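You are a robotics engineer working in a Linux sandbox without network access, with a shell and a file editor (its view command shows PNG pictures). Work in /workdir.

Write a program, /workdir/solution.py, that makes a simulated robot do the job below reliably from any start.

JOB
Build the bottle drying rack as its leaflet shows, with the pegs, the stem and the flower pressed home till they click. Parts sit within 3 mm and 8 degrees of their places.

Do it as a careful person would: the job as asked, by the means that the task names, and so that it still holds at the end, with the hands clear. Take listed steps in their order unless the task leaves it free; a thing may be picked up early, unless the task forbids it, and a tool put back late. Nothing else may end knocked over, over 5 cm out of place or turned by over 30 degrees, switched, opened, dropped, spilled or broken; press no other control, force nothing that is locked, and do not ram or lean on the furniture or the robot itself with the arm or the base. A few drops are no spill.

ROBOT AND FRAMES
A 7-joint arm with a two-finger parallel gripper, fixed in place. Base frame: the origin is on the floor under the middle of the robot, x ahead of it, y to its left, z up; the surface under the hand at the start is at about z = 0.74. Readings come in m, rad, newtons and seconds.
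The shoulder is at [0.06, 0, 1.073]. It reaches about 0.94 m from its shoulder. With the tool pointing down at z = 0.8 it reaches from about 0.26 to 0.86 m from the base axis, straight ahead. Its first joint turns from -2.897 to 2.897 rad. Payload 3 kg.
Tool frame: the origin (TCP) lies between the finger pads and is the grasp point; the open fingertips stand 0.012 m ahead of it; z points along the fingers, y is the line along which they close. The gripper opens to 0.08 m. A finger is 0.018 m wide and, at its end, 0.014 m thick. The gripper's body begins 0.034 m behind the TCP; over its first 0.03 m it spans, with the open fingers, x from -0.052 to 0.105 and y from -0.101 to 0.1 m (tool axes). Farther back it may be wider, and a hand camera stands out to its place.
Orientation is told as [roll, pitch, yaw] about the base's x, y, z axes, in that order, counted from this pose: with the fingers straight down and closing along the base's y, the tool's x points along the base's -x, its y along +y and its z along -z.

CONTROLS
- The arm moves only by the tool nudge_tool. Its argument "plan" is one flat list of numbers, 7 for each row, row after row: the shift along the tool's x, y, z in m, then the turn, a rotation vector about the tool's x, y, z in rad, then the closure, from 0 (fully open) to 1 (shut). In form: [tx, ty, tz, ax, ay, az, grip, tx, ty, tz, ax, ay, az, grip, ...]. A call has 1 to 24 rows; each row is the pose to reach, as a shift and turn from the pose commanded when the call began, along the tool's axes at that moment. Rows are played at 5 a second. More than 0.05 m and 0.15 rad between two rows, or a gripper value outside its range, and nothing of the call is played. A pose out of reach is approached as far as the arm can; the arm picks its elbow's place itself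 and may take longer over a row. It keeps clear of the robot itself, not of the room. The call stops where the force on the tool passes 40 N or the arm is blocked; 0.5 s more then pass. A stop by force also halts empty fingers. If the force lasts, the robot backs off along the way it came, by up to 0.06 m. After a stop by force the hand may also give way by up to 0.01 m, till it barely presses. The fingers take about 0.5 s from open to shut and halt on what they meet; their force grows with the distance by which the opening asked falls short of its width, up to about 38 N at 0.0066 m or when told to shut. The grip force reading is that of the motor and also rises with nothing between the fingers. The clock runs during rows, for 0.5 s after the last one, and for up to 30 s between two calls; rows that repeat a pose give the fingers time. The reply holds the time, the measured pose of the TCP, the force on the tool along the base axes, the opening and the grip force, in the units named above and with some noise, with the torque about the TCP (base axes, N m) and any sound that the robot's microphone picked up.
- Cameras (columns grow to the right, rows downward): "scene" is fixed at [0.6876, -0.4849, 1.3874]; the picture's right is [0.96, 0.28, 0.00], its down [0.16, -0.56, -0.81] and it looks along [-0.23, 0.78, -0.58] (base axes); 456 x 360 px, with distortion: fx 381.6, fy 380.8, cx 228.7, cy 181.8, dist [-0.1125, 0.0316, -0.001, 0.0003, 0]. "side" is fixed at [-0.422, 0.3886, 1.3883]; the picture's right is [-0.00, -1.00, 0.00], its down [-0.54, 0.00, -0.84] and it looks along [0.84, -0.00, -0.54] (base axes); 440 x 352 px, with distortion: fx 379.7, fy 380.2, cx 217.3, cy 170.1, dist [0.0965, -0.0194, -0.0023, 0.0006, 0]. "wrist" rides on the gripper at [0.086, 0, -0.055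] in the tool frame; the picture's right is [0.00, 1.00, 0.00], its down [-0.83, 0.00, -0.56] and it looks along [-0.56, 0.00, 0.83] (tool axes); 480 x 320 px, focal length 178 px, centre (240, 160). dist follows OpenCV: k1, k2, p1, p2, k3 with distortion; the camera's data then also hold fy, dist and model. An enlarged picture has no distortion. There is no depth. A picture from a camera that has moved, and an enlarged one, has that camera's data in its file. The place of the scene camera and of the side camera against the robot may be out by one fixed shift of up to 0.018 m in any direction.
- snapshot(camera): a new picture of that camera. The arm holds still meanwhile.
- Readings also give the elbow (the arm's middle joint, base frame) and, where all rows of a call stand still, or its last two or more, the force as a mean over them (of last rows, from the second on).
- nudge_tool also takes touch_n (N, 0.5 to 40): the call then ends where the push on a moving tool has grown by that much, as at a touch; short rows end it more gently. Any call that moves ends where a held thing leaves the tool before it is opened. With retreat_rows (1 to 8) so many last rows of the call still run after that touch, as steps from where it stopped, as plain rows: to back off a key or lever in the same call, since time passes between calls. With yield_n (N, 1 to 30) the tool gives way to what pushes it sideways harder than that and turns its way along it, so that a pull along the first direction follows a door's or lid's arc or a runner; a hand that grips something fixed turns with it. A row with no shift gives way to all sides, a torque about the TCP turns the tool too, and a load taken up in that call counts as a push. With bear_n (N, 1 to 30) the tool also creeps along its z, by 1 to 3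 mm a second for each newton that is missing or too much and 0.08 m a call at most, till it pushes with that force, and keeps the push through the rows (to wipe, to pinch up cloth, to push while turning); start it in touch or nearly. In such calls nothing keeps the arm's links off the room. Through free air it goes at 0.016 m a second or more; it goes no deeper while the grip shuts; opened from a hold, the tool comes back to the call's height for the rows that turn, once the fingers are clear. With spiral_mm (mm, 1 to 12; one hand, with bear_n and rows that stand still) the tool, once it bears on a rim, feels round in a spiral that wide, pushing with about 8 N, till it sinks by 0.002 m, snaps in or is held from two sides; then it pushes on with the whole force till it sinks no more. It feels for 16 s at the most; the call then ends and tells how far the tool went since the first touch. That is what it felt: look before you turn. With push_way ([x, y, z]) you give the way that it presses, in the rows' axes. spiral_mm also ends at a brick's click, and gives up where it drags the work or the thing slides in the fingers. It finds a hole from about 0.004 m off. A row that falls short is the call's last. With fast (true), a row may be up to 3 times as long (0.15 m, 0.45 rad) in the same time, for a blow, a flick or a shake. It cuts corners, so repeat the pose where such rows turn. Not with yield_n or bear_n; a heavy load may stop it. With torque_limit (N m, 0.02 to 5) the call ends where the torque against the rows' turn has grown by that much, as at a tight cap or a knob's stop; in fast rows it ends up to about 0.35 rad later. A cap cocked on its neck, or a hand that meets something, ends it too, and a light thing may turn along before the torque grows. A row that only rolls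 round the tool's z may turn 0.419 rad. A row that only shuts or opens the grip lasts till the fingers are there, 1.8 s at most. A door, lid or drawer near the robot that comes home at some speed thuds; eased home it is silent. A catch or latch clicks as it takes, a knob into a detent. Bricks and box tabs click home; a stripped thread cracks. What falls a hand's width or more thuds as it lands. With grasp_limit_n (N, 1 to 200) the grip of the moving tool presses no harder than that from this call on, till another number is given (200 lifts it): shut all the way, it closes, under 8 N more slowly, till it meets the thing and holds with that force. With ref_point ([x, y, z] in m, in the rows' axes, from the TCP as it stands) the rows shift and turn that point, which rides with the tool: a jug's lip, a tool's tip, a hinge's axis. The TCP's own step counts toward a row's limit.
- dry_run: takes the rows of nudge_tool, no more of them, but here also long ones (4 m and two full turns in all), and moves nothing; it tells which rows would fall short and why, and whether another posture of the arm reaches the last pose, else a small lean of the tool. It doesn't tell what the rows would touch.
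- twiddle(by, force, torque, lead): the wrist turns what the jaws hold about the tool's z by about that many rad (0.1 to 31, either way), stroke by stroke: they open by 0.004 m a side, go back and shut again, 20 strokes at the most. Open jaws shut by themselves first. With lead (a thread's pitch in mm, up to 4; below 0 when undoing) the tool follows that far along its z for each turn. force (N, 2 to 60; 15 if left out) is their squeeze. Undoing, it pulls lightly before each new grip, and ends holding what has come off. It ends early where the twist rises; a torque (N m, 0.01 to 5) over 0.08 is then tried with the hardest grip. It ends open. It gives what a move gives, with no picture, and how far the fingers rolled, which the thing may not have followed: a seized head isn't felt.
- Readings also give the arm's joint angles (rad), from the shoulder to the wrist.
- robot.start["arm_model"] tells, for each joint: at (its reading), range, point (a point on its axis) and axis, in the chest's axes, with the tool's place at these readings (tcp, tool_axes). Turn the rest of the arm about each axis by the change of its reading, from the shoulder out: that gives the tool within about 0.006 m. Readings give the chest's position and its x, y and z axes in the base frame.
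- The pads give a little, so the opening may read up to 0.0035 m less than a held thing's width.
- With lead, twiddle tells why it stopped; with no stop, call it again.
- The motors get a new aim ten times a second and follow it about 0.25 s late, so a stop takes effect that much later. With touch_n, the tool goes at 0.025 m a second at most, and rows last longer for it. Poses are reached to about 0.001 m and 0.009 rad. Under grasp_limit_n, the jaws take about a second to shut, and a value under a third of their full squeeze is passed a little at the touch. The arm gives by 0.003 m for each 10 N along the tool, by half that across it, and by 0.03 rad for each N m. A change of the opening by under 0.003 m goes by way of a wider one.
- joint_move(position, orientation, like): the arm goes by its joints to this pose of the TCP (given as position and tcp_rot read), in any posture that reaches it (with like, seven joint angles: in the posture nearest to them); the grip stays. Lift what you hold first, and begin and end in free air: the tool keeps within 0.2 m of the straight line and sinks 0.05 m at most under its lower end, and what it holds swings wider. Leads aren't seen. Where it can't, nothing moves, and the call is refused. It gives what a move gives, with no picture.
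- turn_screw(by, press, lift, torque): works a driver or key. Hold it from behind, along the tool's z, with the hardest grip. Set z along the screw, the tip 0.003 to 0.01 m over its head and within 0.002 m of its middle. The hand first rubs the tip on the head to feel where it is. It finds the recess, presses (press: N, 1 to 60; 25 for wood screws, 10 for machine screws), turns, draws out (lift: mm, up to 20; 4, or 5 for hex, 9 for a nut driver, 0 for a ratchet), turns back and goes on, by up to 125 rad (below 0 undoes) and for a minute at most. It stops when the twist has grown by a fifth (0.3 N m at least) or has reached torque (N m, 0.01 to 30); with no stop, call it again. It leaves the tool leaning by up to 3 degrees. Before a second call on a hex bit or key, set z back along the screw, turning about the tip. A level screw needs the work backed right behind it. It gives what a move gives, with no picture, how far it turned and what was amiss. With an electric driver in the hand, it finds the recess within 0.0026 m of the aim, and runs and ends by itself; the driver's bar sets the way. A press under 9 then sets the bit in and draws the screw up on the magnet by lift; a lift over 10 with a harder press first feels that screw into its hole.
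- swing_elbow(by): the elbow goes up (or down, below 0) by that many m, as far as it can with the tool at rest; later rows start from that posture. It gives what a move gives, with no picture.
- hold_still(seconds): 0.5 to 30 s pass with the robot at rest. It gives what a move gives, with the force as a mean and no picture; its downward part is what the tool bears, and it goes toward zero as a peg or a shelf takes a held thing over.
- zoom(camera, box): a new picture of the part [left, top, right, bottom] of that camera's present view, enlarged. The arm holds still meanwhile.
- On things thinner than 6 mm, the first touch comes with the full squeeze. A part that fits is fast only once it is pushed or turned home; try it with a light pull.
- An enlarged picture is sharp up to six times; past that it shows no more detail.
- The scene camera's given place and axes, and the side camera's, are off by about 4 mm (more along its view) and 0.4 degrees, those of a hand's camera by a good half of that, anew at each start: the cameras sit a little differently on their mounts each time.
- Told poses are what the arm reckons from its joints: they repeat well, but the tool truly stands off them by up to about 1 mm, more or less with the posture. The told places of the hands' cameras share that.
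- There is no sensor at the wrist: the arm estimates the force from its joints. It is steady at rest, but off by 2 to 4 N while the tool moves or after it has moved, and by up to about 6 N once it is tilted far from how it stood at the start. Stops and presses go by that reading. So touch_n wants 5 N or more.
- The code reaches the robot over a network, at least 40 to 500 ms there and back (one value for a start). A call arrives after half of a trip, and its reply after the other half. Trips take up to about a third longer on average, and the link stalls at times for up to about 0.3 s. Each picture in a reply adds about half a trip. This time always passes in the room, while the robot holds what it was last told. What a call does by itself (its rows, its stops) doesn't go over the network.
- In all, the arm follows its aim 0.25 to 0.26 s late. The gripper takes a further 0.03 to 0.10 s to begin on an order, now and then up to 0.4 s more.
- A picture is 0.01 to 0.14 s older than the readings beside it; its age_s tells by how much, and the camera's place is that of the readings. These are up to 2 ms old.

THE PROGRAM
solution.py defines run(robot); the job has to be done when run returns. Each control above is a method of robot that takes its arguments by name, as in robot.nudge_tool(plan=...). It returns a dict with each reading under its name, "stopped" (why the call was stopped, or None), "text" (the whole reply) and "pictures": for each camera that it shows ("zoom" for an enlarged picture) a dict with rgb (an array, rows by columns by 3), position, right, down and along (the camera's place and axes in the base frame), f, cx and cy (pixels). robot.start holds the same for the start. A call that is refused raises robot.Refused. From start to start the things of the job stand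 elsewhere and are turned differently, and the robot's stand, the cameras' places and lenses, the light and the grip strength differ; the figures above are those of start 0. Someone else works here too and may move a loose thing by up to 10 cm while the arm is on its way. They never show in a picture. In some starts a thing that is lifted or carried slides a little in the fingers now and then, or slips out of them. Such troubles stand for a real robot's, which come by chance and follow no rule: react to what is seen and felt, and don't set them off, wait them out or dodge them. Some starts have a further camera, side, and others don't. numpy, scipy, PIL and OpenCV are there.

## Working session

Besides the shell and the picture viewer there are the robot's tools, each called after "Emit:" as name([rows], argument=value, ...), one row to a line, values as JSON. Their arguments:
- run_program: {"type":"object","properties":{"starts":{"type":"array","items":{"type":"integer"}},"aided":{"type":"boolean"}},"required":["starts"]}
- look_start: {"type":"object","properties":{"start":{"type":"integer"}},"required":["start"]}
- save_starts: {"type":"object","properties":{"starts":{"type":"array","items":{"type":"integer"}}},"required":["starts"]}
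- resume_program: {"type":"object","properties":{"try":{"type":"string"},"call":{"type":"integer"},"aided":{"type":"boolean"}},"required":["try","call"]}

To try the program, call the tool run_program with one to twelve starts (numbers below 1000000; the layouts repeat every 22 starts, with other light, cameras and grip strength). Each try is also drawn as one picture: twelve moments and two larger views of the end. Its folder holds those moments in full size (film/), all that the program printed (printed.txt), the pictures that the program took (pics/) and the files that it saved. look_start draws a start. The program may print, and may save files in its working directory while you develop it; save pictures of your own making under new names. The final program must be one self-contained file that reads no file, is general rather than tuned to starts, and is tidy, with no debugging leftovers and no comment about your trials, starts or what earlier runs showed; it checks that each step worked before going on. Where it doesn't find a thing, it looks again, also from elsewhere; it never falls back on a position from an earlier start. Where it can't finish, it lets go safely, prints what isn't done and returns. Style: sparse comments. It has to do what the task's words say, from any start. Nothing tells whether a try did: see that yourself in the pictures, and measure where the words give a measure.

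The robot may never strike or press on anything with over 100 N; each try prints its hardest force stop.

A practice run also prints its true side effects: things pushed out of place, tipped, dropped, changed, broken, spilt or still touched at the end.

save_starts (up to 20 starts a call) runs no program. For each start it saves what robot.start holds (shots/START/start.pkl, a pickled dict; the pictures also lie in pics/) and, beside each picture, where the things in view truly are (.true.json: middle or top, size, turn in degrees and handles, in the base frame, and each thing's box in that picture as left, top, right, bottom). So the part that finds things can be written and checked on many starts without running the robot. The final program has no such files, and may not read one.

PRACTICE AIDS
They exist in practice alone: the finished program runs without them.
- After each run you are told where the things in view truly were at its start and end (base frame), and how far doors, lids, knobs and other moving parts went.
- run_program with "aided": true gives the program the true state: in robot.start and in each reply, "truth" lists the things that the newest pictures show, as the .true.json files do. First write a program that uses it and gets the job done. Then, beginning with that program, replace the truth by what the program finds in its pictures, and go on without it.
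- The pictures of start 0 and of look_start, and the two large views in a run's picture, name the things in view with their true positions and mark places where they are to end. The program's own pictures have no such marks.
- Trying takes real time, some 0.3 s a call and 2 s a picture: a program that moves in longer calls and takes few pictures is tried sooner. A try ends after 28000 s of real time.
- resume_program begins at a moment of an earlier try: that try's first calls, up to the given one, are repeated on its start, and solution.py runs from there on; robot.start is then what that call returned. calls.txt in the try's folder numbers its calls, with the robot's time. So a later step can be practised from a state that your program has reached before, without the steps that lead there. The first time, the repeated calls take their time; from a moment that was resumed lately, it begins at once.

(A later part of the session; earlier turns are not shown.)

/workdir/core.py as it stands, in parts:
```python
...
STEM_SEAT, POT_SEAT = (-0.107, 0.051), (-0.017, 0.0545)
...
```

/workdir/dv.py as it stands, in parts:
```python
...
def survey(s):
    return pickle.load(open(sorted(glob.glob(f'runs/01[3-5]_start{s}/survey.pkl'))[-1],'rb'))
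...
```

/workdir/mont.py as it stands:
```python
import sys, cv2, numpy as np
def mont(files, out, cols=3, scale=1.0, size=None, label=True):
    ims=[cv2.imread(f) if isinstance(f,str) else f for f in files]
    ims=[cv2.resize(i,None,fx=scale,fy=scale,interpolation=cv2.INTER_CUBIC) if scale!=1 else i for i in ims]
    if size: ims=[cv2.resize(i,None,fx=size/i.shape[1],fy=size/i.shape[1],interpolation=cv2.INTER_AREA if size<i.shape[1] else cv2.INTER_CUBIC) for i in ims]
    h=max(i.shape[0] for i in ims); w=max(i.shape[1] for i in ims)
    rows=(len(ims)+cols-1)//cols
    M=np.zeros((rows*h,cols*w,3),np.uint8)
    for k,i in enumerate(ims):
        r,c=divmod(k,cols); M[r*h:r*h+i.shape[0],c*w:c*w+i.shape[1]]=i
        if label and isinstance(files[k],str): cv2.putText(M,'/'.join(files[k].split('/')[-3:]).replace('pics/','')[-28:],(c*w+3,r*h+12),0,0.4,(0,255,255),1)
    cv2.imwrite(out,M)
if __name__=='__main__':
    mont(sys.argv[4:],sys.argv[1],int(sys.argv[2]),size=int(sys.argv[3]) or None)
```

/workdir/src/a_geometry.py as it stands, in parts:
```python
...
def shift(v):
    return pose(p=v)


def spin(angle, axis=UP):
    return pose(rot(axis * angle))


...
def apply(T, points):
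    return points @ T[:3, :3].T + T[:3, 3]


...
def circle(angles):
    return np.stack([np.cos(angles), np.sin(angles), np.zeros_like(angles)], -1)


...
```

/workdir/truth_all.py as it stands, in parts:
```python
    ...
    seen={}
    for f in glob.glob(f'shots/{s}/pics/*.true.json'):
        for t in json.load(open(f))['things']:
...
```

```bash
cd /workdir && ls && cat build.sh && cat src/a_geometry.py
```

```text
build.sh
core.py
dv.py
explib.py
geo.py
mont.py
old
pics
runs
shots
solution.py
src
start0
t_base.py
t_base2.py
t_col.py
t_leaf.py
t_o.py
t_scan.py
truth_all.py
v
x_base.npy
#!/bin/bash
cd /workdir; cat src/[a-f]_*.py > core.py
if [ "$1" = final ]; then cp core.py solution.py; elif [ "$1" = dev ]; then cat core.py src/z_dev.py > solution.py; fi
"""Builds the bottle drying rack, guided by the hand camera and by touch."""
import cv2
import numpy as np
from scipy import ndimage
from scipy.spatial import cKDTree
from scipy.spatial.transform import Rotation

norm, inv = np.linalg.norm, np.linalg.inv
X, Y, UP = np.eye(3)
TABLE = 0.74
TURN = 2 * np.pi
rng = np.random.default_rng(0)


# ---------------------------------------------------------------- poses

def unit(v):
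    return v / np.maximum(norm(v, axis=-1, keepdims=True), 1e-12)


def ramp(x, low, high):
    return np.clip((x - low) / (high - low), 0, 1)


def wrap(angle):
    return (angle + np.pi) % TURN - np.pi


def rot(v):
    return Rotation.from_rotvec(v).as_matrix()


def rotvec(R):
    return Rotation.from_matrix(R).as_rotvec()


def pose(R=np.eye(3), p=(0, 0, 0)):
    T = np.eye(4)
    T[:3, :3], T[:3, 3] = R, p
    return T


def shift(v):
    return pose(p=v)


def spin(angle, axis=UP):
    return pose(rot(axis * angle))


def twist(x):
    return pose(rot(x[3:6]), x[:3])


def apply(T, points):
    return points @ T[:3, :3].T + T[:3, 3]


def heading(v):
    return np.arctan2(v[1], v[0])


def lean(T):
    return np.arccos(np.clip(T[2, 2], -1, 1))


def circle(angles):
    return np.stack([np.cos(angles), np.sin(angles), np.zeros_like(angles)], -1)


def grid(low, high, step):
    axes = [np.arange(a, b + 1e-9, step) for a, b in zip(low, high)]
    return np.stack(np.meshgrid(*axes, indexing='ij'), -1).reshape(-1, len(axes))


def thin(points, count):
    return points[rng.permutation(len(points))[:count]]


def pointing_down(point, yaw=0., pitch=0.):
    """Tool pose; the camera looks along the yaw, and a positive pitch raises it."""
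    return pose(rot(UP * yaw) @ rot(Y * (np.pi + pitch)), point)


# ---------------------------------------------------------------- shapes
# An outline is a list of (points, tangents, outward normals) as seen from an eye.

def flanks(a, b, radius, eye):
    axis = unit(b - a)
    toward = eye - a - axis * ((eye - a) @ axis)
    sine = min(radius / max(norm(toward), 1e-9), 0.999)
    count = int(np.clip(norm(b - a) / 0.003, 2, 20))
    line = a + np.outer((np.arange(count) + 0.5) / count, b - a)
    sides = [unit(toward) * sine + side * np.cross(axis, unit(toward)) * np.sqrt(1 - sine ** 2)
             for side in (1, -1)]
    return [(line + radius * n, np.tile(axis, (count, 1)), np.tile(n, (count, 1))) for n in sides]


class Rod:
    def __init__(self, a, b, radius):
        self.a, self.b, self.radius = np.array(a, float), np.array(b, float), radius

    def distance(self, points, hollow=False):
        along = self.b - self.a
        t = np.clip((points - self.a) @ along / (along @ along), 0, 1)
        return norm(points - self.a - t[..., None] * along, axis=-1) - self.radius

    def outline(self, eye):
        return flanks(self.a, self.b, self.radius, eye)


class Tube:
    def __init__(self, low, high, radius, bore=0., chamfer=0., at=(0, 0)):
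        self.a, self.b = np.r_[at, low], np.r_[at, high]
        self.radius, self.bore, self.chamfer = radius, bore, chamfer

    def distance(self, points, hollow=False):
        r = norm(points[..., :2] - self.a[:2], axis=-1)
        across = r - self.radius
        if hollow and self.bore:
            across = np.maximum(across, self.bore + self.chamfer - r)
        return np.maximum(across, np.maximum(self.a[2] - points[..., 2], points[..., 2] - self.b[2]))

    def outline(self, eye):
        out = circle(np.linspace(0, TURN, 20 if self.radius < 0.02 else 48, endpoint=False))
        along = np.cross(UP, out)
        curves = flanks(self.a, self.b, self.radius, eye)
        for end, inward in ((self.a, UP), (self.b, -UP)):
            curves.append((end + self.radius * out, along, out))
            if self.bore and (end - eye) @ inward > 0:
                curves.append((end + inward * self.chamfer + self.bore * out, along, -out))
        return curves


class Egg:
    def __init__(self, centre, radii, yaw=0.):
        self.centre, self.axes = np.array(centre, float), rot(UP * yaw) * radii
        self.inverse = inv(self.axes)

    def distance(self, points, hollow=False):
        q = (points - self.centre) @ self.inverse.T
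        return (norm(q, axis=-1) - 1) / np.maximum(norm(unit(q) @ self.inverse, axis=-1), 100)

    def outline(self, eye):
        w = self.inverse @ (eye - self.centre)
        u = unit(np.cross(w, [0.3, 0.9, 0.1]))
        basis = np.array([u, np.cross(unit(w), u), unit(w)])
        out = circle(np.linspace(0, TURN, 20, endpoint=False))
        sine = min(1 / norm(w), 0.999)
        q = (out * np.sqrt(1 - sine ** 2) + UP * sine) @ basis
        along = np.cross(UP, out) @ basis
        return [(self.centre + q @ self.axes.T, unit(along @ self.axes.T), unit(q @ self.inverse))]


PINK, GREEN, YELLOW, PALE = range(4)


class Shape:
    """Coloured solids in the thing's own frame: origin at its foot, z up.

    `fold` is its symmetry about z, 0 for a round thing.
    """

    def __init__(self, name, solids, fold, size):
        self.name, self.solids, self.fold = name, solids, fold
        self.colour = solids[0][0]
        size = np.array(size)
        step = max(0.002, (np.prod(size + 0.03) / 1e5) ** (1 / 3))
        points = grid(-size * [0.5, 0.5, 0] - 0.016, size * [0.5, 0.5, 1] + 0.016, step)
        points += rng.uniform(-0.5, 0.5, points.shape) * step
        each = np.array([solid.distance(points) for _, solid in solids])
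        depth = each.min(0)
        tagged = np.c_[points, np.array([colour for colour, _ in solids])[each.argmin(0)]]
        self.inside = thin(tagged[(depth < -0.0015) & (depth > -0.005)], 100)
        self.around = thin(tagged[(depth > 0.008) & (depth < 0.015) & (points[:, 2] > 0)], 100)
        skin = points[abs(depth) < step / 2]
        self.skin = skin[np.unique(np.round(skin / 0.005), axis=0, return_index=True)[1]]
        self.middle = UP * size[2] / 2
        self.height = size[2]

    def distance(self, points, hollow=False):
        return np.min([solid.distance(points, hollow) for _, solid in self.solids], axis=0)

    def outline(self, eye):
        """Points of the edges that the eye sees, with tangents, normals and colours."""
        curves = [(*curve, np.full(len(curve[0]), colour))
                  for colour, solid in self.solids for curve in solid.outline(eye)]
        points, along, out, colours = map(np.concatenate, zip(*curves))
        rays = points[:, None] + unit(eye - points)[:, None] * np.r_[0, np.geomspace(6e-4, 0.09, 28)][:, None]
        seen = self.distance(rays, hollow=True).min(1) > -0.0002
        return points[seen], along[seen], out[seen], colours[seen]

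    def turns(self, step):
        span = TURN / max(self.fold, 1)
        return np.linspace(0, span, max(1, round(span / step)) if self.fold else 1, endpoint=False)


def painted(colour, *solids):
    return [(colour, solid) for solid in solids]


def hoop_shape():
    bend = [(0, 0.013 + 0.02 * np.cos(a), 0.052 + 0.02 * np.sin(a)) for a in np.linspace(0, TURN / 4, 5)]
    half = np.array([(0, 0.033, 0.004), *bend])
    line = np.r_[half, half[::-1] * [1, -1, 1]]
    solids = [Rod(a, b, 0.004) for a, b in zip(line, line[1:])] + [Egg(line[i], 0.004) for i in (0, -1)]
    return Shape('hoop', painted(PINK, *solids), 2, (0.008, 0.074, 0.076))


def peg_shape(name, colour, height):
    ball = UP * (height - 0.007)
    solids = Tube(0, 0.012, 0.0055), Tube(0.012, 0.0155, 0.0095), Rod(UP * 0.019, ball, 0.0062), Egg(ball, 0.007)
    return Shape(name, painted(colour, *solids), 0, (0.019, 0.019, height))


def ring_shape(name, colour, reach):
    solids = [Tube(0, 0.026, 0.0125, 0.0065)]
    for out in circle((np.arange(4) + 0.5) * TURN / 4):
        elbow, tip = out * (reach - 0.008) + UP * 0.014, out * reach + UP * 0.032
        solids += [Rod(out * 0.012 + UP * 0.0076, elbow, 0.0029), Rod(elbow, tip, 0.0029), Egg(tip, 0.0035)]
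    return Shape(name, painted(colour, *solids), 4, (1.6 * reach, 1.6 * reach, 0.035))


def flower_shape():
    petals = [Egg(circle(a) * 0.0131 + UP * 0.017, (0.0089, 0.0074, 0.003), a) for a in np.arange(5) * TURN / 5]
    solids = painted(PINK, Tube(0, 0.016, 0.0123), *petals) + painted(YELLOW, Egg(UP * 0.02, (0.008, 0.008, 0.0037)))
    return Shape('flower', solids, 5, (0.044, 0.044, 0.024))


HOOP_SEATS = [(-0.0165 - 0.03 * i, -0.0485) for i in range(5)]
SHORT_SEATS = [(0.063, y) for y in (-0.065, 0, 0.065)]
TALL_SEATS = [(0.128, y) for y in (-0.065, 0, 0.065)]
STEM_SEAT, POT_SEAT = (-0.107, 0.051), (-0.017, 0.0545)
PLATE, SOCKET_TOP = 0.0198, 0.033


def base_shape():
    def sockets(colour, seats, radius, bore):
        return painted(colour, *[Tube(PLATE, SOCKET_TOP, radius, bore, 0.0015, seat) for seat in seats])

    legs = [(x, y + side) for x, y in HOOP_SEATS for side in (-0.033, 0.033)]
    solids = (sockets(PINK, legs, 0.0082, 0.0044) + sockets(YELLOW, SHORT_SEATS, 0.0098, 0.006)
              + sockets(GREEN, TALL_SEATS, 0.0098, 0.006) + sockets(PALE, [STEM_SEAT], 0.0098, 0.006)
              + painted(PALE, Tube(PLATE, 0.029, 0.0315, 0.0278, 0.0015, POT_SEAT)))
    return Shape('base', solids, 1, (0.32, 0.2, SOCKET_TOP))


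BASE = base_shape()
HOOP = hoop_shape()
POT = Shape('pot', painted(PALE, Tube(0, 0.08, 0.027, 0.024)), 0, (0.054, 0.054, 0.08))
SHORT = peg_shape('short peg', YELLOW, 0.084)
TALL = peg_shape('tall peg', GREEN, 0.129)
STEM = Shape('stem', painted(PALE, Tube(0, 0.012, 0.0055), Tube(0.012, 0.084, 0.009), Tube(0.084, 0.188, 0.0058)),
             0, (0.018, 0.018, 0.189))
WIDE = ring_shape('wide ring', GREEN, 0.044)
SLEEVE = Shape('sleeve', painted(PALE, Tube(0, 0.04, 0.0104, 0.0062, 0.001)), 0, (0.021, 0.021, 0.04))
NARROW = ring_shape('narrow ring', YELLOW, 0.033)
FLOWER = flower_shape()


def leaflet_shape():
    def sheet(low, high, step):
        across, up = grid(low, high, step).T
        return np.c_[up * np.sin(0.52), across, 0.006 + up * np.cos(0.52)]

    edge = sheet((-0.21, 0), (0.21, 0.297), 0.003)[[0, 99, -1, -100, 0]]
    shape = Shape('leaflet', painted(PALE, *[Rod(a, b, 0.0005) for a, b in zip(edge, edge[1:])]), 1, (0.3, 0.42, 0.27))
    rim = np.r_[grid((-0.03, -0.21, 0.006), (-0.015, 0.21, 0.006), 0.015),
                sheet((-0.235, 0), (-0.235, 0.1), 0.005), sheet((0.235, 0), (0.235, 0.1), 0.005)]
    face = thin(sheet((-0.2, 0.01), (0.2, 0.16), 0.025), 100)
    shape.inside, shape.around = (np.c_[points, np.full(len(points), PALE)] for points in (face, rim))
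    shape.skin = sheet((-0.21, 0), (0.21, 0.3), 0.012)
    return shape


LEAFLET = leaflet_shape()


def box(x, y, z):
    return np.array([x, y, z], float).T


FINGER = ((0, 0.015), (-0.012, 0.012)), ((0.002, 0.021), (-0.022, -0.01)), ((0.004, 0.028), (-0.036, -0.02))


def hand_boxes(opening):
    """Fingers first, then the body, the camera and the wrist, in the tool frame."""
    fingers = [box((-0.0095, 0.0095), sorted(side * (opening / 2 + np.array(y))), z)
               for side in (1, -1) for y, z in FINGER]
    return fingers + [box((-0.023, 0.023), (-0.102, 0.102), (-0.06, -0.034)),
                      box((-0.032, 0.032), (-0.104, 0.104), (-0.11, -0.055)),
                      box((-0.052, -0.02), (-0.017, 0.017), (-0.11, -0.045)),
                      box((0.066, 0.113), (-0.019, 0.019), (-0.09, -0.043)),
                      box((-0.05, 0.09), (-0.05, 0.05), (-0.13, -0.085)),
                      box((-0.08, 0.08), (-0.08, 0.08), (-0.3, -0.125))]


def box_distance(boxes, points):
    boxes = np.array(boxes)
    q = np.maximum(boxes[:, 0] - points[..., None, :], points[..., None, :] - boxes[:, 1])
    return (norm(np.maximum(q, 0), axis=-1) + np.minimum(q.max(-1), 0)).min(-1)


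def corners(block):
    return block[grid((0, 0, 0), (1, 1, 1), 1).astype(int), np.arange(3)]
```

```bash
cd /workdir && cat src/b_vision.py
```

```text
# ---------------------------------------------------------------- vision

class Camera:
    """What is learnt about the hand camera: its true place on the mount, and its colour cast."""

    def __init__(self):
        self.mount = np.eye(4)
        self.grey = np.array([1.07, 1, 0.92])


class View:
    def __init__(self, camera, picture, tool, opening):
        self.camera, self.tool = camera, tool
        axes = np.array([picture['right'], picture['down'], picture['along']]).T
        self.told = pose(rot(rotvec(axes)), picture['position'])
        self.f, self.centre = picture['f'], np.array([picture['cx'], picture['cy']]) - 0.5
        self.rgb = np.asarray(picture['rgb'], np.float32)[..., :3]
        lab = cv2.GaussianBlur(cv2.cvtColor(self.rgb / 255, cv2.COLOR_RGB2Lab), (0, 0), 1.)
        self.slopes = np.gradient(lab, axis=1), np.gradient(lab, axis=0)
        self.paint()
        self.clear = np.ones(self.rgb.shape[:2], np.float32)
        for block in hand_boxes(opening)[:7]:
            pixels = self.project(apply(tool, corners(block + [[-0.002], [0.002]])))[0]
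            cv2.fillConvexPoly(self.clear, cv2.convexHull(np.round(pixels).astype(np.int32)), 0)

    def paint(self):
        """How well each pixel matches the parts' four colours, and the wood or a mat."""
        log = np.log(cv2.GaussianBlur(self.rgb, (0, 0), 0.7) / self.camera.grey.astype(np.float32) + 8)
        a, b = log[..., 0] - log[..., 1], log[..., 1] - log[..., 2]
        pink = ramp(a - b, 0.12, 0.35) * ramp(a, 0.05, 0.2)
        green = ramp(b - a, 0.2, 0.5) * ramp(-a, 0.03, 0.2)
        yellow = ramp(b - 2.2 * a, 0.05, 0.35) * ramp(b, 0.3, 0.6) * ramp(a, -0.2, -0.08)
        pale = ramp(a + b, -0.24, -0.12) * ramp(a + b, 0.42, 0.24) * ramp(abs(a - b), 0.25, 0.12)
        self.colours = np.dstack([pink, green, yellow, pale])
        wood = (a + b > 0.3) & (a > 0.03) & (b > a - 0.06) & (yellow < 0.5)
        self.bare = wood | ((a + b < -0.17) & (abs(a - b) < 0.16))

    @property
    def frame(self):
        return self.told @ self.camera.mount

    def project(self, points, mount=None):
        """Pixels of the points, and how many pixels a metre spans there."""
        q = apply(inv(self.frame if mount is None else self.told @ mount), points)
        scale = self.f / np.maximum(q[..., 2], 0.005)
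        return q[..., :2] * scale[..., None] + self.centre, scale

    def sample(self, image, pixels, how=cv2.INTER_LINEAR):
        flat = np.clip(pixels, -50, 3000).reshape(-1, 2).astype(np.float32)
        rows = np.resize(flat, (len(flat) // 256 + 1, 256, 2))
        values = cv2.remap(image, rows, None, how).reshape(-1, *image.shape[2:])
        return values[:len(flat)].reshape(*pixels.shape[:-1], *image.shape[2:])

    def warp(self, image, plane, size):
        """The image as it falls on a plane, whose pose is scaled to cells."""
        K = np.array([[self.f, 0, self.centre[0]], [0, self.f, self.centre[1]], [0, 0, 1]])
        H = K @ (inv(self.frame) @ plane)[:3, [0, 1, 3]]
        ahead = H[2, 0] * np.arange(size[0]) + H[2, 1] * np.arange(size[1])[:, None] + H[2, 2] > 0.02
        return cv2.warpPerspective(image, H, size, flags=cv2.INTER_LINEAR | cv2.WARP_INVERSE_MAP), ahead


class Volume:
    """For the space over a rectangle of the table: how far the views agree on each colour."""
    STEP, RISE, MARGIN = 0.003, 0.004, 0.26

    def __init__(self, views, centre, size):
        self.views, self.levels = views, {}
        self.cells = tuple(int(side / self.STEP) for side in size)
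        self.frame = centre @ shift([-size[0] / 2, -size[1] / 2, -centre[2, 3]])

    def level(self, k):
        if k not in self.levels:
            plane = self.frame @ pose(np.diag([self.STEP, self.STEP, 1]), UP * k * self.RISE)
            total, seen = 0, 0.5
            for view in self.views:
                clear, ahead = view.warp(view.clear, plane, self.cells)
                weight = clear * ahead
                total = total + view.warp(view.colours, plane, self.cells)[0] * weight[..., None]
                seen = seen + weight
            level = (total / np.maximum(seen - 0.5, 1.4)[..., None]) ** 2
            pad = round(self.MARGIN / self.STEP)
            self.levels[k] = np.pad(np.uint8(level * 255).transpose(2, 0, 1), ((0, 0), (pad, pad), (pad, pad)))
        return self.levels[k]

    def cover(self, points, T):
        """For each place on the table, the share of the tagged points that meet their colour."""
        total = np.zeros(self.cells[::-1], np.uint16)
        q = apply(T, points[:, :3])
        cells = np.round((q + [self.MARGIN, self.MARGIN, 0]) / [self.STEP, self.STEP, self.RISE]).astype(int)
        for (i, j, k), colour in zip(cells, points[:, 3].astype(int)):
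            total += self.level(k)[colour, j:j + self.cells[1], i:i + self.cells[0]]
        return total / (255. * len(points))

    def scan(self, shape, attitudes, count):
        """The best places for the shape in any of the attitudes, as (score, pose)."""
        scores = np.array([self.cover(shape.inside, T) - self.cover(shape.around, T) for T in attitudes])
        best, which = scores.max(0), scores.argmax(0)
        peaks = np.argwhere((best == ndimage.maximum_filter(best, 9)) & (best > 0.05))
        peaks = sorted(map(tuple, peaks), key=lambda peak: -best[peak])[:count]
        return [(best[j, i], self.frame @ shift([i * self.STEP, j * self.STEP, 0]) @ attitudes[which[j, i]])
                for j, i in peaks]


def hidden(points, eye, blockers):
    """Which of the points lie behind the blockers' points, seen from the eye."""
    if not len(blockers):
        return np.zeros(len(points), bool)
    gap, nearest = cKDTree(unit(blockers - eye)).query(unit(points - eye), 6)
    ranges = np.r_[norm(blockers - eye, axis=1), np.inf][nearest]
    return ((gap * ranges < 0.004) & (ranges < norm(points - eye, axis=1)[:, None] - 0.003)).any(1)


class Trace:
    """A shape's outline in one view, with the picture's edges that lie within reach across it."""

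    def __init__(self, shape, T, view, mount, reach, blockers):
        self.view = view
        eye = (view.told @ mount)[:3, 3]
        points, along, out, colours = shape.outline(apply(inv(T), eye))
        pixels, scale = view.project(apply(T, points), mount)
        keep = (view.sample(view.clear, pixels) > 0.99) & ~hidden(apply(T, points), eye, blockers)
        self.points, self.pixels, self.scale = points[keep], pixels[keep], scale[keep]
        tangent, outward = (view.project(apply(T, self.points + 1e-4 * d[keep]), mount)[0] - self.pixels
                            for d in (along, out))
        normal = unit(tangent)[:, ::-1] * [1, -1]
        self.normal = normal * np.where((normal * outward).sum(1, keepdims=True) < 0, -1, 1)
        self.gaps, self.weights = self.edges(reach, colours[keep])

    def edges(self, reach, colours):
        view, normal = self.view, self.normal[:, None]
        steps = np.linspace(-1, 1, 49) * np.maximum(reach, 2.5 / self.scale)[:, None]
        pixels = self.pixels[:, None] + normal * (steps * self.scale[:, None])[..., None]
        gx, gy = (view.sample(slope, pixels, cv2.INTER_CUBIC) for slope in view.slopes)
        nx, ny = normal[..., :1], normal[..., 1:]
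        strength = norm(gx * nx + gy * ny, axis=-1) - 0.7 * norm(gy * nx - gx * ny, axis=-1)
        own = view.sample(view.colours, pixels - 2.5 * normal)[np.arange(len(colours)), :, colours]
        peak = (strength >= ndimage.maximum_filter1d(strength, 5, axis=1)) & (strength > 0.25)
        peak[:, [0, -1]] = False
        weight = peak * strength / (abs(strength) + 1.2) * (0.15 + 0.85 * own) * view.sample(view.clear, pixels)
        best = np.argsort(-weight, axis=1)[:, :3]
        return np.take_along_axis(steps, best, 1), np.take_along_axis(weight, best, 1)

    def moved(self, T, mount):
        pixels = self.view.project(apply(T, self.points), mount)[0]
        return ((pixels - self.pixels) * self.normal).sum(1) / self.scale


def align(shape, views, place, size, reaches, blockers=()):
    """Lays the shape's outline on the pictures' edges.

    place(x) gives the shape's pose and the camera's mount; x has a standard normal prior.
    Returns x and the share of the outline that found its edge.
    """
    x = np.zeros(size)
    for reach in reaches:
        T, mount = place(x)
        traces = [Trace(shape, T, view, mount, reach, blockers) for view in views]
        gaps, weights, scale = (np.concatenate([getattr(t, name) for t in traces])
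                                for name in ('gaps', 'weights', 'scale'))
        if len(gaps) < 15:
            return x, 0.
        J = np.array([np.concatenate([t.moved(*place(x + 1e-3 * e)) for t in traces]) for e in np.eye(size)]).T / 1e-3
        noise = np.hypot(0.00015, 0.5 / scale)[:, None]
        step = search(x, J, gaps, weights, reach) if reach > 0.002 else np.zeros(size)
        for width in np.geomspace(reach / 3, reach / 6, 5):
            misfit = gaps - (J @ step)[:, None]
            spread = np.hypot(width, noise)
            match = weights * np.exp(-0.5 * (misfit / spread) ** 2)
            trust = 0.3 * match * match / (match.sum(1, keepdims=True) + 0.05) / spread ** 2
            step = np.linalg.solve(J.T * trust.sum(1) @ J + np.eye(size), J.T @ (trust * gaps).sum(1) - x)
        x = x + step
    return x, (weights * np.exp(-0.5 * (misfit / (2.5 * noise)) ** 2)).max(1).mean()


def search(x, J, gaps, weights, reach):
    """The step that brings most of the outline onto edges, by a random search that narrows."""
    some = rng.permutation(len(J))[:400]
    J, gaps, weights = (a[some].astype(np.float32) for a in (J, gaps, weights))
    spread = inv(J.T @ J / (len(J) * (0.5 * reach) ** 2) + np.eye(len(x)))
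    steps = np.zeros((1, len(x)))
    for width in reach * np.array([0.25, 0.2, 0.15, 0.12, 0.1]):
        noise = rng.multivariate_normal(np.zeros(len(x)), spread, 300)
        steps = np.r_[steps, steps[rng.integers(len(steps), size=300)] + noise]
        misfit = gaps - (steps.astype(np.float32) @ J.T)[..., None]
        score = 100 * (weights * np.exp(-0.5 * (misfit / np.float32(width)) ** 2)).max(2).mean(1)
        steps = steps[np.argsort(0.5 * ((x + steps) ** 2).sum(1) - score)[:20]]
        spread = spread * 0.4
    return steps[0]


def fit(shape, T, views, spread, reach, blockers=(), pivot=None):
    """Refines a pose; spread is its doubt as shift and turn along the pivot's axes."""
    pivot = shift(T[:3, 3]) if pivot is None else pivot
    rest = inv(pivot) @ T

    def place(x):
        return pivot @ twist(x * spread) @ rest, views[0].camera.mount

    x, quality = align(shape, views, place, 6, [reach, reach / 2, 0.001, 0.0007], blockers)
    return place(x)[0], quality


def calibrate(camera, base, views):
    """Finds the base and the camera's true place on its mount together."""
    start = camera.mount

    def place(x):
        return (base @ twist(x[:6] * [0.005, 0.005, 0.0004, 0.002, 0.002, 0.03]),
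                start @ twist(x[6:] * [0.003, 0.003, 0.003, 0.004, 0.004, 0.004]))

    x, quality = align(BASE, views, place, 12, [0.008, 0.005, 0.0025, 0.0012, 0.0008])
    base, camera.mount = place(x)
    plate = apply(base, grid((0.015, -0.07, PLATE), (0.035, 0.0, PLATE), 0.01))
    greys = np.concatenate([view.sample(view.rgb, view.project(plate)[0]) for view in views])
    greys = greys[(greys.min(1) > 30) & (greys.max(1) < 250)]
    if len(greys) > 10:
        camera.grey = np.median(greys / greys[:, 1:2], axis=0)
    return base, quality
```

```bash
cd /workdir && cat solution.py && cat dv.py && cat t_scan.py
```

```text
import numpy as np, cv2, pickle
from scipy.spatial.transform import Rotation as Rot
UP=np.array([0,0,1.]); DOWN=np.diag([-1.,1,-1])
def rot(v): return Rot.from_rotvec(v).as_matrix()
def rotvec(R): return Rot.from_matrix(R).as_rotvec()
def rz(a): return rot([0,0,a])
def pose(R=np.eye(3),p=(0,0,0)):
    T=np.eye(4); T[:3,:3]=R; T[:3,3]=p; return T
def attitude(yaw,pitch=0.): return rz(yaw)@DOWN@rot([0,pitch,0])
def split(T):
    z=-T[:3,2]; ax=np.cross(UP,z); n=np.linalg.norm(ax)
    swing=ax/max(n,1e-9)*np.arctan2(n,z[2])
    R=rot(-swing)@T[:3,:3]@DOWN
    az=np.arctan2(T[1,3],T[0,3])
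    return swing,az+(np.arctan2(R[1,0],R[0,0])-az+np.pi-.785)%(2*np.pi)-np.pi+.785
def between(A,B,step=.04):
    (sa,ya),(sb,yb)=split(A),split(B)
    n=int(np.ceil(max(np.linalg.norm(B[:3,3]-A[:3,3])/step,(abs(yb-ya)+np.linalg.norm(sb-sa))/.13,1)))
    return [pose(rot(sa+(sb-sa)*t)@rz(ya+(yb-ya)*t)@DOWN,A[:3,3]+(B[:3,3]-A[:3,3])*t) for t in np.arange(1,n+1)/n]
class Arm:
    def __init__(s,robot): s.robot=robot; s.read=robot.start; s.grip=0; s.log=[]
    @property
    def T(s): return pose(Rot.from_euler('xyz',s.read['tcp_rot']).as_matrix()@DOWN,s.read['position'])
    def go(s,T):
        path=between(s.T,T); A=s.T
        for i in range(0,len(path),22):
            part=path[i:i+22]; rel=[np.linalg.inv(A)@P for P in part]
            rows=[[*D[:3,3],*rotvec(D[:3,:3]),s.grip] for D in rel]
            if i+22>=len(path): rows+=rows[-1:]*2
            s.read=s.robot.nudge_tool(plan=[float(x) for r in rows for x in r]); A=part[-1]
            if s.read['stopped']: print('STOP',s.read['text']); return
        e=np.linalg.inv(T)@s.T
        pass
    def snap(s,tag,box=None):
        p=s.robot.zoom(camera='wrist',box=box)['pictures']['zoom'] if box else s.robot.snapshot(camera='wrist')['pictures']['wrist']
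        p={k:v for k,v in p.items()}
        s.log.append((tag,p,s.T,s.read['grip_width']))
def run(robot):
    a=Arm(robot)
    b=[t for t in robot.start['truth'] if 'base' in t['name']][0]; c=np.array(b['centre']); az=np.arctan2(c[1],c[0])
    def polar(r,t,z,pitch): return pose(attitude(t,pitch),[r*np.cos(t),r*np.sin(t),z])
    T=a.T; T[2,3]=1.12; a.go(T)
    for t in np.radians([-44,-22,0,22,44]): a.go(polar(.5,az+t,1.12,.2)); a.snap('near')
    for t in np.radians([33,11,-11,-33]): a.go(polar(.72,az+t,1.10,.2)); a.snap('far')
    a.go(pose(attitude(az-1.6),[c[0],c[1],1.1]))
    for t in np.radians([-90,0,90,180]): a.go(pose(attitude(az+t),[c[0],c[1],.95])); a.snap('spin',[90,0,390,200])
    a.go(pose(attitude(az),[c[0],c[1],1.05]))
    for t,pt in((0,.5),(0,-.2)):
        a.go(pose(attitude(az+t,pt),[c[0],c[1],.99])); a.snap("tilt",[90,0,390,200] if pt<.3 else [60,40,420,280])
    pickle.dump(dict(log=a.log,truth=robot.start['truth']),open('survey.pkl','wb'))
import pickle,glob,numpy as np,cv2
from mont import mont
np.set_printoptions(precision=4,suppress=True,linewidth=200)
def survey(s):
    return pickle.load(open(sorted(glob.glob(f'runs/01[3-5]_start{s}/survey.pkl'))[-1],'rb'))
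import core
from core import *
def sviews(s,cam):
    S=survey(s); return {k:[View(cam,p,T,w) for t,p,T,w in S['log'] if t==k] for k in('near','far','spin','tilt')},S['truth']
def draw(view,items,z=2):
    im=cv2.resize(np.uint8(view.rgb[...,::-1]*(.75+.25*view.clear[...,None])),None,fx=z,fy=z,interpolation=cv2.INTER_CUBIC)
    for shape,T in items:
        P=shape.outline(apply(inv(T),view.frame[:3,3]))[0]
        for u in view.project(apply(T,P))[0]:
            if abs(u).max()<3000: cv2.circle(im,tuple(np.round((u+.5)*z-.5).astype(int).tolist()),1,(255,0,0),-1)
    return im
NAMES={'plate hoop':HOOP,'wide branch ring':WIDE,'narrow branch ring':NARROW,'spacer sleeve':SLEEVE,'spoon pot':POT,'short bottle peg':SHORT,'tall bottle peg':TALL,'drying rack base':BASE}
from dv import *
import time,sys
ims=[]
for s in map(int,sys.argv[1:]):
    cam=Camera(); V,truth=sviews(s,cam)
    b=[t for t in truth if 'base' in t['name']][0]; B0=shift(np.r_[b['centre'][:2],.74])@spin(np.radians(b['yaw']))
    B,q=calibrate(cam,B0,V['spin']+V['tilt']+V['far']); vs=V['near']+V['far']
    for v in vs: v.paint()
    az=heading(B[:,3]); t0=time.time()
    vol=Volume(vs,spin(az)@shift([.56,0,0]),(.85,1.5))
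    out=[]; items=[]
    c=vol.scan(LEAFLET,[shift(UP*TABLE)@spin(a) for a in np.arange(-.9,.9,.06)],3)
    L,q=fit(LEAFLET,c[0][1],vs,np.array([.02,.02,.001,.002,.02,.06]),.02); items.append((LEAFLET,L))
    print(s,'leaflet',[round(float(x[0]),2) for x in c],(L-c[0][1])[:2,3],'q %.2f'%q,'t %.1f'%(time.time()-t0))
    for sh,n in((HOOP,5),(POT,1),(SHORT,3),(TALL,3),(STEM,1),(WIDE,1),(SLEEVE,1),(NARROW,1),(FLOWER,1)):
        c=vol.scan(sh,[shift(UP*(TABLE+.003))@spin(a) for a in sh.turns(.2)],n+3)
        tr=np.array([t['centre'][:2] for t in truth if NAMES[t['name']] is sh]).reshape(-1,2)
        txt=''
        for i,(sc,T) in enumerate(c):
            T2,q=fit(sh,T,vs,np.array([.004,.004,.002,.04,.04,.2]),.005)
            e=norm(tr-apply(T2,sh.middle)[:2],axis=1).min()*1e3 if len(tr) else -1
            txt+=('| ' if i==n else '')+'%.2f/%.2f(%s) '%(sc,q,'%.0f'%e if e<20 else 'x')
            if i<n: items.append((sh,T2))
        print('   ',sh.name,txt)
    print('t %.1f'%(time.time()-t0))
    ims+=[draw(v,items) for v in (V['near'][1],V['near'][3])]
mont(ims[:6],'v/a.png',2)
```

View /workdir/start0/pics/000_scene.png

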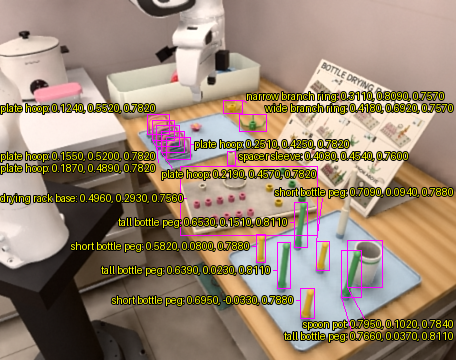

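```bash
cd /workdir && ls runs runs/013_start0 shots/0 shots/0/pics v | head -120; cat mont.py; cat geo.py | head -40
```

```text
runs:
003_start1
004_start1
005_start1
007_start1
008_start1
009_start1
010_start1
011_start1
012_start1
013_start0
014_start1
014_start10
014_start11
014_start2
014_start3
014_start4
014_start5
014_start6
014_start7
014_start8
014_start9

runs/013_start0:
calls.txt
film
film.png
pics
printed.txt
solution.py
survey.pkl

shots/0:
pics
start.pkl

shots/0/pics:
000_scene.json
000_scene.png
000_scene.true.json
000_side.json
000_side.png
000_side.true.json
000_wrist.json
000_wrist.png
000_wrist.true.json

v:
a.png
b.png
c.png
r1.png
r2.png
r3.png
r4.png
r5.png
import sys, cv2, numpy as np
def mont(files, out, cols=3, scale=1.0, size=None, label=True):
    ims=[cv2.imread(f) if isinstance(f,str) else f for f in files]
    ims=[cv2.resize(i,None,fx=scale,fy=scale,interpolation=cv2.INTER_CUBIC) if scale!=1 else i for i in ims]
    if size: ims=[cv2.resize(i,None,fx=size/i.shape[1],fy=size/i.shape[1],interpolation=cv2.INTER_AREA if size<i.shape[1] else cv2.INTER_CUBIC) for i in ims]
    h=max(i.shape[0] for i in ims); w=max(i.shape[1] for i in ims)
    rows=(len(ims)+cols-1)//cols
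    M=np.zeros((rows*h,cols*w,3),np.uint8)
    for k,i in enumerate(ims):
        r,c=divmod(k,cols); M[r*h:r*h+i.shape[0],c*w:c*w+i.shape[1]]=i
        if label and isinstance(files[k],str): cv2.putText(M,'/'.join(files[k].split('/')[-3:]).replace('pics/','')[-28:],(c*w+3,r*h+12),0,0.4,(0,255,255),1)
    cv2.imwrite(out,M)
if __name__=='__main__':
    mont(sys.argv[4:],sys.argv[1],int(sys.argv[2]),size=int(sys.argv[3]) or None)
import numpy as np, cv2, pickle
from scipy.spatial.transform import Rotation as Rot
from scipy.optimize import least_squares
from scipy.ndimage import gaussian_filter1d
np.set_printoptions(precision=4,suppress=True,linewidth=200)
def unit(v): return v/np.linalg.norm(v,axis=-1,keepdims=True)
def pics(run):
    L=pickle.load(open(f'runs/{run}/log.pkl','rb'))
    return [r['pictures'][k] for n,a,r in L for k in r.get('pictures',{})]
def cam(p,m=np.zeros(6)):
    A=np.array([p['right'],p['down'],p['along']]).T
    u,_,v=np.linalg.svd(A); A=u@v
    return p['position']+A@m[:3], A@Rot.from_rotvec(m[3:]).as_matrix()
def proj(p,P,m=np.zeros(6)):
    c,A=cam(p,m); q=(P-c)@A
    return q[...,:2]/q[...,2:]*p['f']+[p['cx']-.5,p['cy']-.5]
def back(p,uv,z,m=np.zeros(6)):
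    c,A=cam(p,m); d=A@np.r_[(np.array(uv)-[p['cx']-.5,p['cy']-.5])/p['f'],1]
    return c+d*(z-c[2])/d[2]
def contour(prims,eye):
    P,T=[],[]
    for k in prims:
        if k[0]=='rim':
            c,r=np.array(k[1]),k[2]; a=np.linspace(0,2*np.pi,k[3] if len(k)>3 else 32,endpoint=False)
            e=np.c_[np.cos(a),np.sin(a),0*a]; P.append(c+r*e); T.append(np.c_[-e[:,1],e[:,0],0*a])
        elif k[0] in('ball','egg'):
            c=np.array(k[1]); M=np.eye(3)*k[2] if k[0]=='ball' else k[2]
            w=np.linalg.solve(M,eye-c); d=np.linalg.norm(w); w/=d
            u=unit(np.cross(w,[.3,.9,.1])); v=np.cross(w,u); a=np.linspace(0,2*np.pi,32,endpoint=False)[:,None]
            P.append(c+(w/d+np.sqrt(1-1/d/d)*(u*np.cos(a)+v*np.sin(a)))@M.T); T.append(unit((-u*np.sin(a)+v*np.cos(a))@M.T))
        elif k[0] in('rod','cyl'):
            a,b,r=np.array(k[1]),np.array(k[2]),k[3]; t=unit(b-a); w=eye-a; w=w-t*(w@t); d=max(np.linalg.norm(w),r*1.001); w=unit(w); s=np.cross(t,w)
            n=k[4] if len(k)>4 else 12; q=a+(b-a)*((np.arange(n)+.5)/n)[:,None]
            for g in(1,-1): P.append(q+r*(w*r/d+g*s*np.sqrt(1-r*r/d/d))); T.append(np.tile(t,(n,1)))
    return np.vstack(P),np.vstack(T)
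def sdf(prims,X):
    D=np.full(X.shape[:-1],1.)
    for k in prims:
        if k[0]=='ball': d=np.linalg.norm(X-k[1],axis=-1)-k[2]
        elif k[0]=='egg': d=(np.linalg.norm((X-k[1])@np.linalg.inv(k[2]).T,axis=-1)-1)*.003
```

```bash
cd /workdir && cat truth_all.py | head -30; cat > t_plan.py <<'E'
from dv import *
import json
ims=[]
for s in range(22):
    T={}
    for f in glob.glob(f'shots/{s}/pics/*.true.json'):
        d=json.load(open(f)); d=d if isinstance(d,list) else d.get('things',d)
        for t in d: T[(t['name'],tuple(np.round(t['centre'],3)))]=t
    im=np.full((330,420,3),255,np.uint8)
    P=lambda p:(int(210-p[1]*230),int(290-p[0]*280*230/280))
    cv2.circle(im,P([0,0]),4,(0,0,0),-1)
    for r in(.3,.8): cv2.circle(im,P([0.06,0]),int(r*230),(220,220,220),1)
    for (n,c),t in T.items():
        if 'base' in n:
            B=shift(np.r_[c[:2],0])@spin(np.radians(t['yaw']))
            q=apply(B,np.array([[-.16,-.1,0],[.16,-.1,0],[.16,.1,0],[-.16,.1,0]])); cv2.polylines(im,[np.int32([P(x) for x in q])],True,(0,0,0),1)
            cv2.circle(im,P(apply(B,np.r_[STEM_SEAT,0])),3,(0,0,0),1); cv2.circle(im,P(apply(B,np.r_[POT_SEAT,0])),6,(0,0,0),1)
        else:
            col={'plate hoop':(200,100,255),'wide branch ring':(0,160,0),'narrow branch ring':(0,200,230),'spacer sleeve':(90,90,90),'spoon pot':(90,90,90),'short bottle peg':(0,200,230),'tall bottle peg':(0,160,0)}[n]
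            r={'spoon pot':6,'wide branch ring':9,'narrow branch ring':7}.get(n,2)
            cv2.circle(im,P(c),r,col,1 if r>2 else -1)
    cv2.putText(im,str(s),(5,15),0,.5,(0,0,0),1)
    ims.append(im)
mont(ims[:12],'v/a.png',4)
E
python3 t_plan.py; python3 - <<'E'
import sys; sys.path.insert(0,'/workdir')
import os; os.chdir('/workdir')
from dv import *
ims=[]
for s in (0,5):
    S=survey(s); ims+=[p['rgb'][...,::-1] for t,p,T,w in S['log'] if t in('near','far')][::1][:9]
mont(ims[:9],'v/b.png',3)
E
```

```text
import json,glob,pickle,numpy as np
for s in range(22):
    d=pickle.load(open(f'shots/{s}/start.pkl','rb'))
    print('==',s,d['position'],d['tcp_rot'],list(d['pictures']),d['joint angles'], d['chest position'])
    seen={}
    for f in glob.glob(f'shots/{s}/pics/*.true.json'):
        for t in json.load(open(f))['things']:
            seen[(t['name'],tuple(t['centre']))]=t
    for k in sorted(seen):
        t=seen[k]
        if 'peg' in k[0] or 'hoop' in k[0]:
            continue
        print('   ',t['name'],t['centre'],t['size'],t['yaw'],t['tilt'],t['foot_top_z'])
    for nm in ('hoop','short','tall'):
        print('   ',nm,[(t['centre'][:2],t['yaw']) for k,t in sorted(seen.items()) if nm in k[0]])
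```

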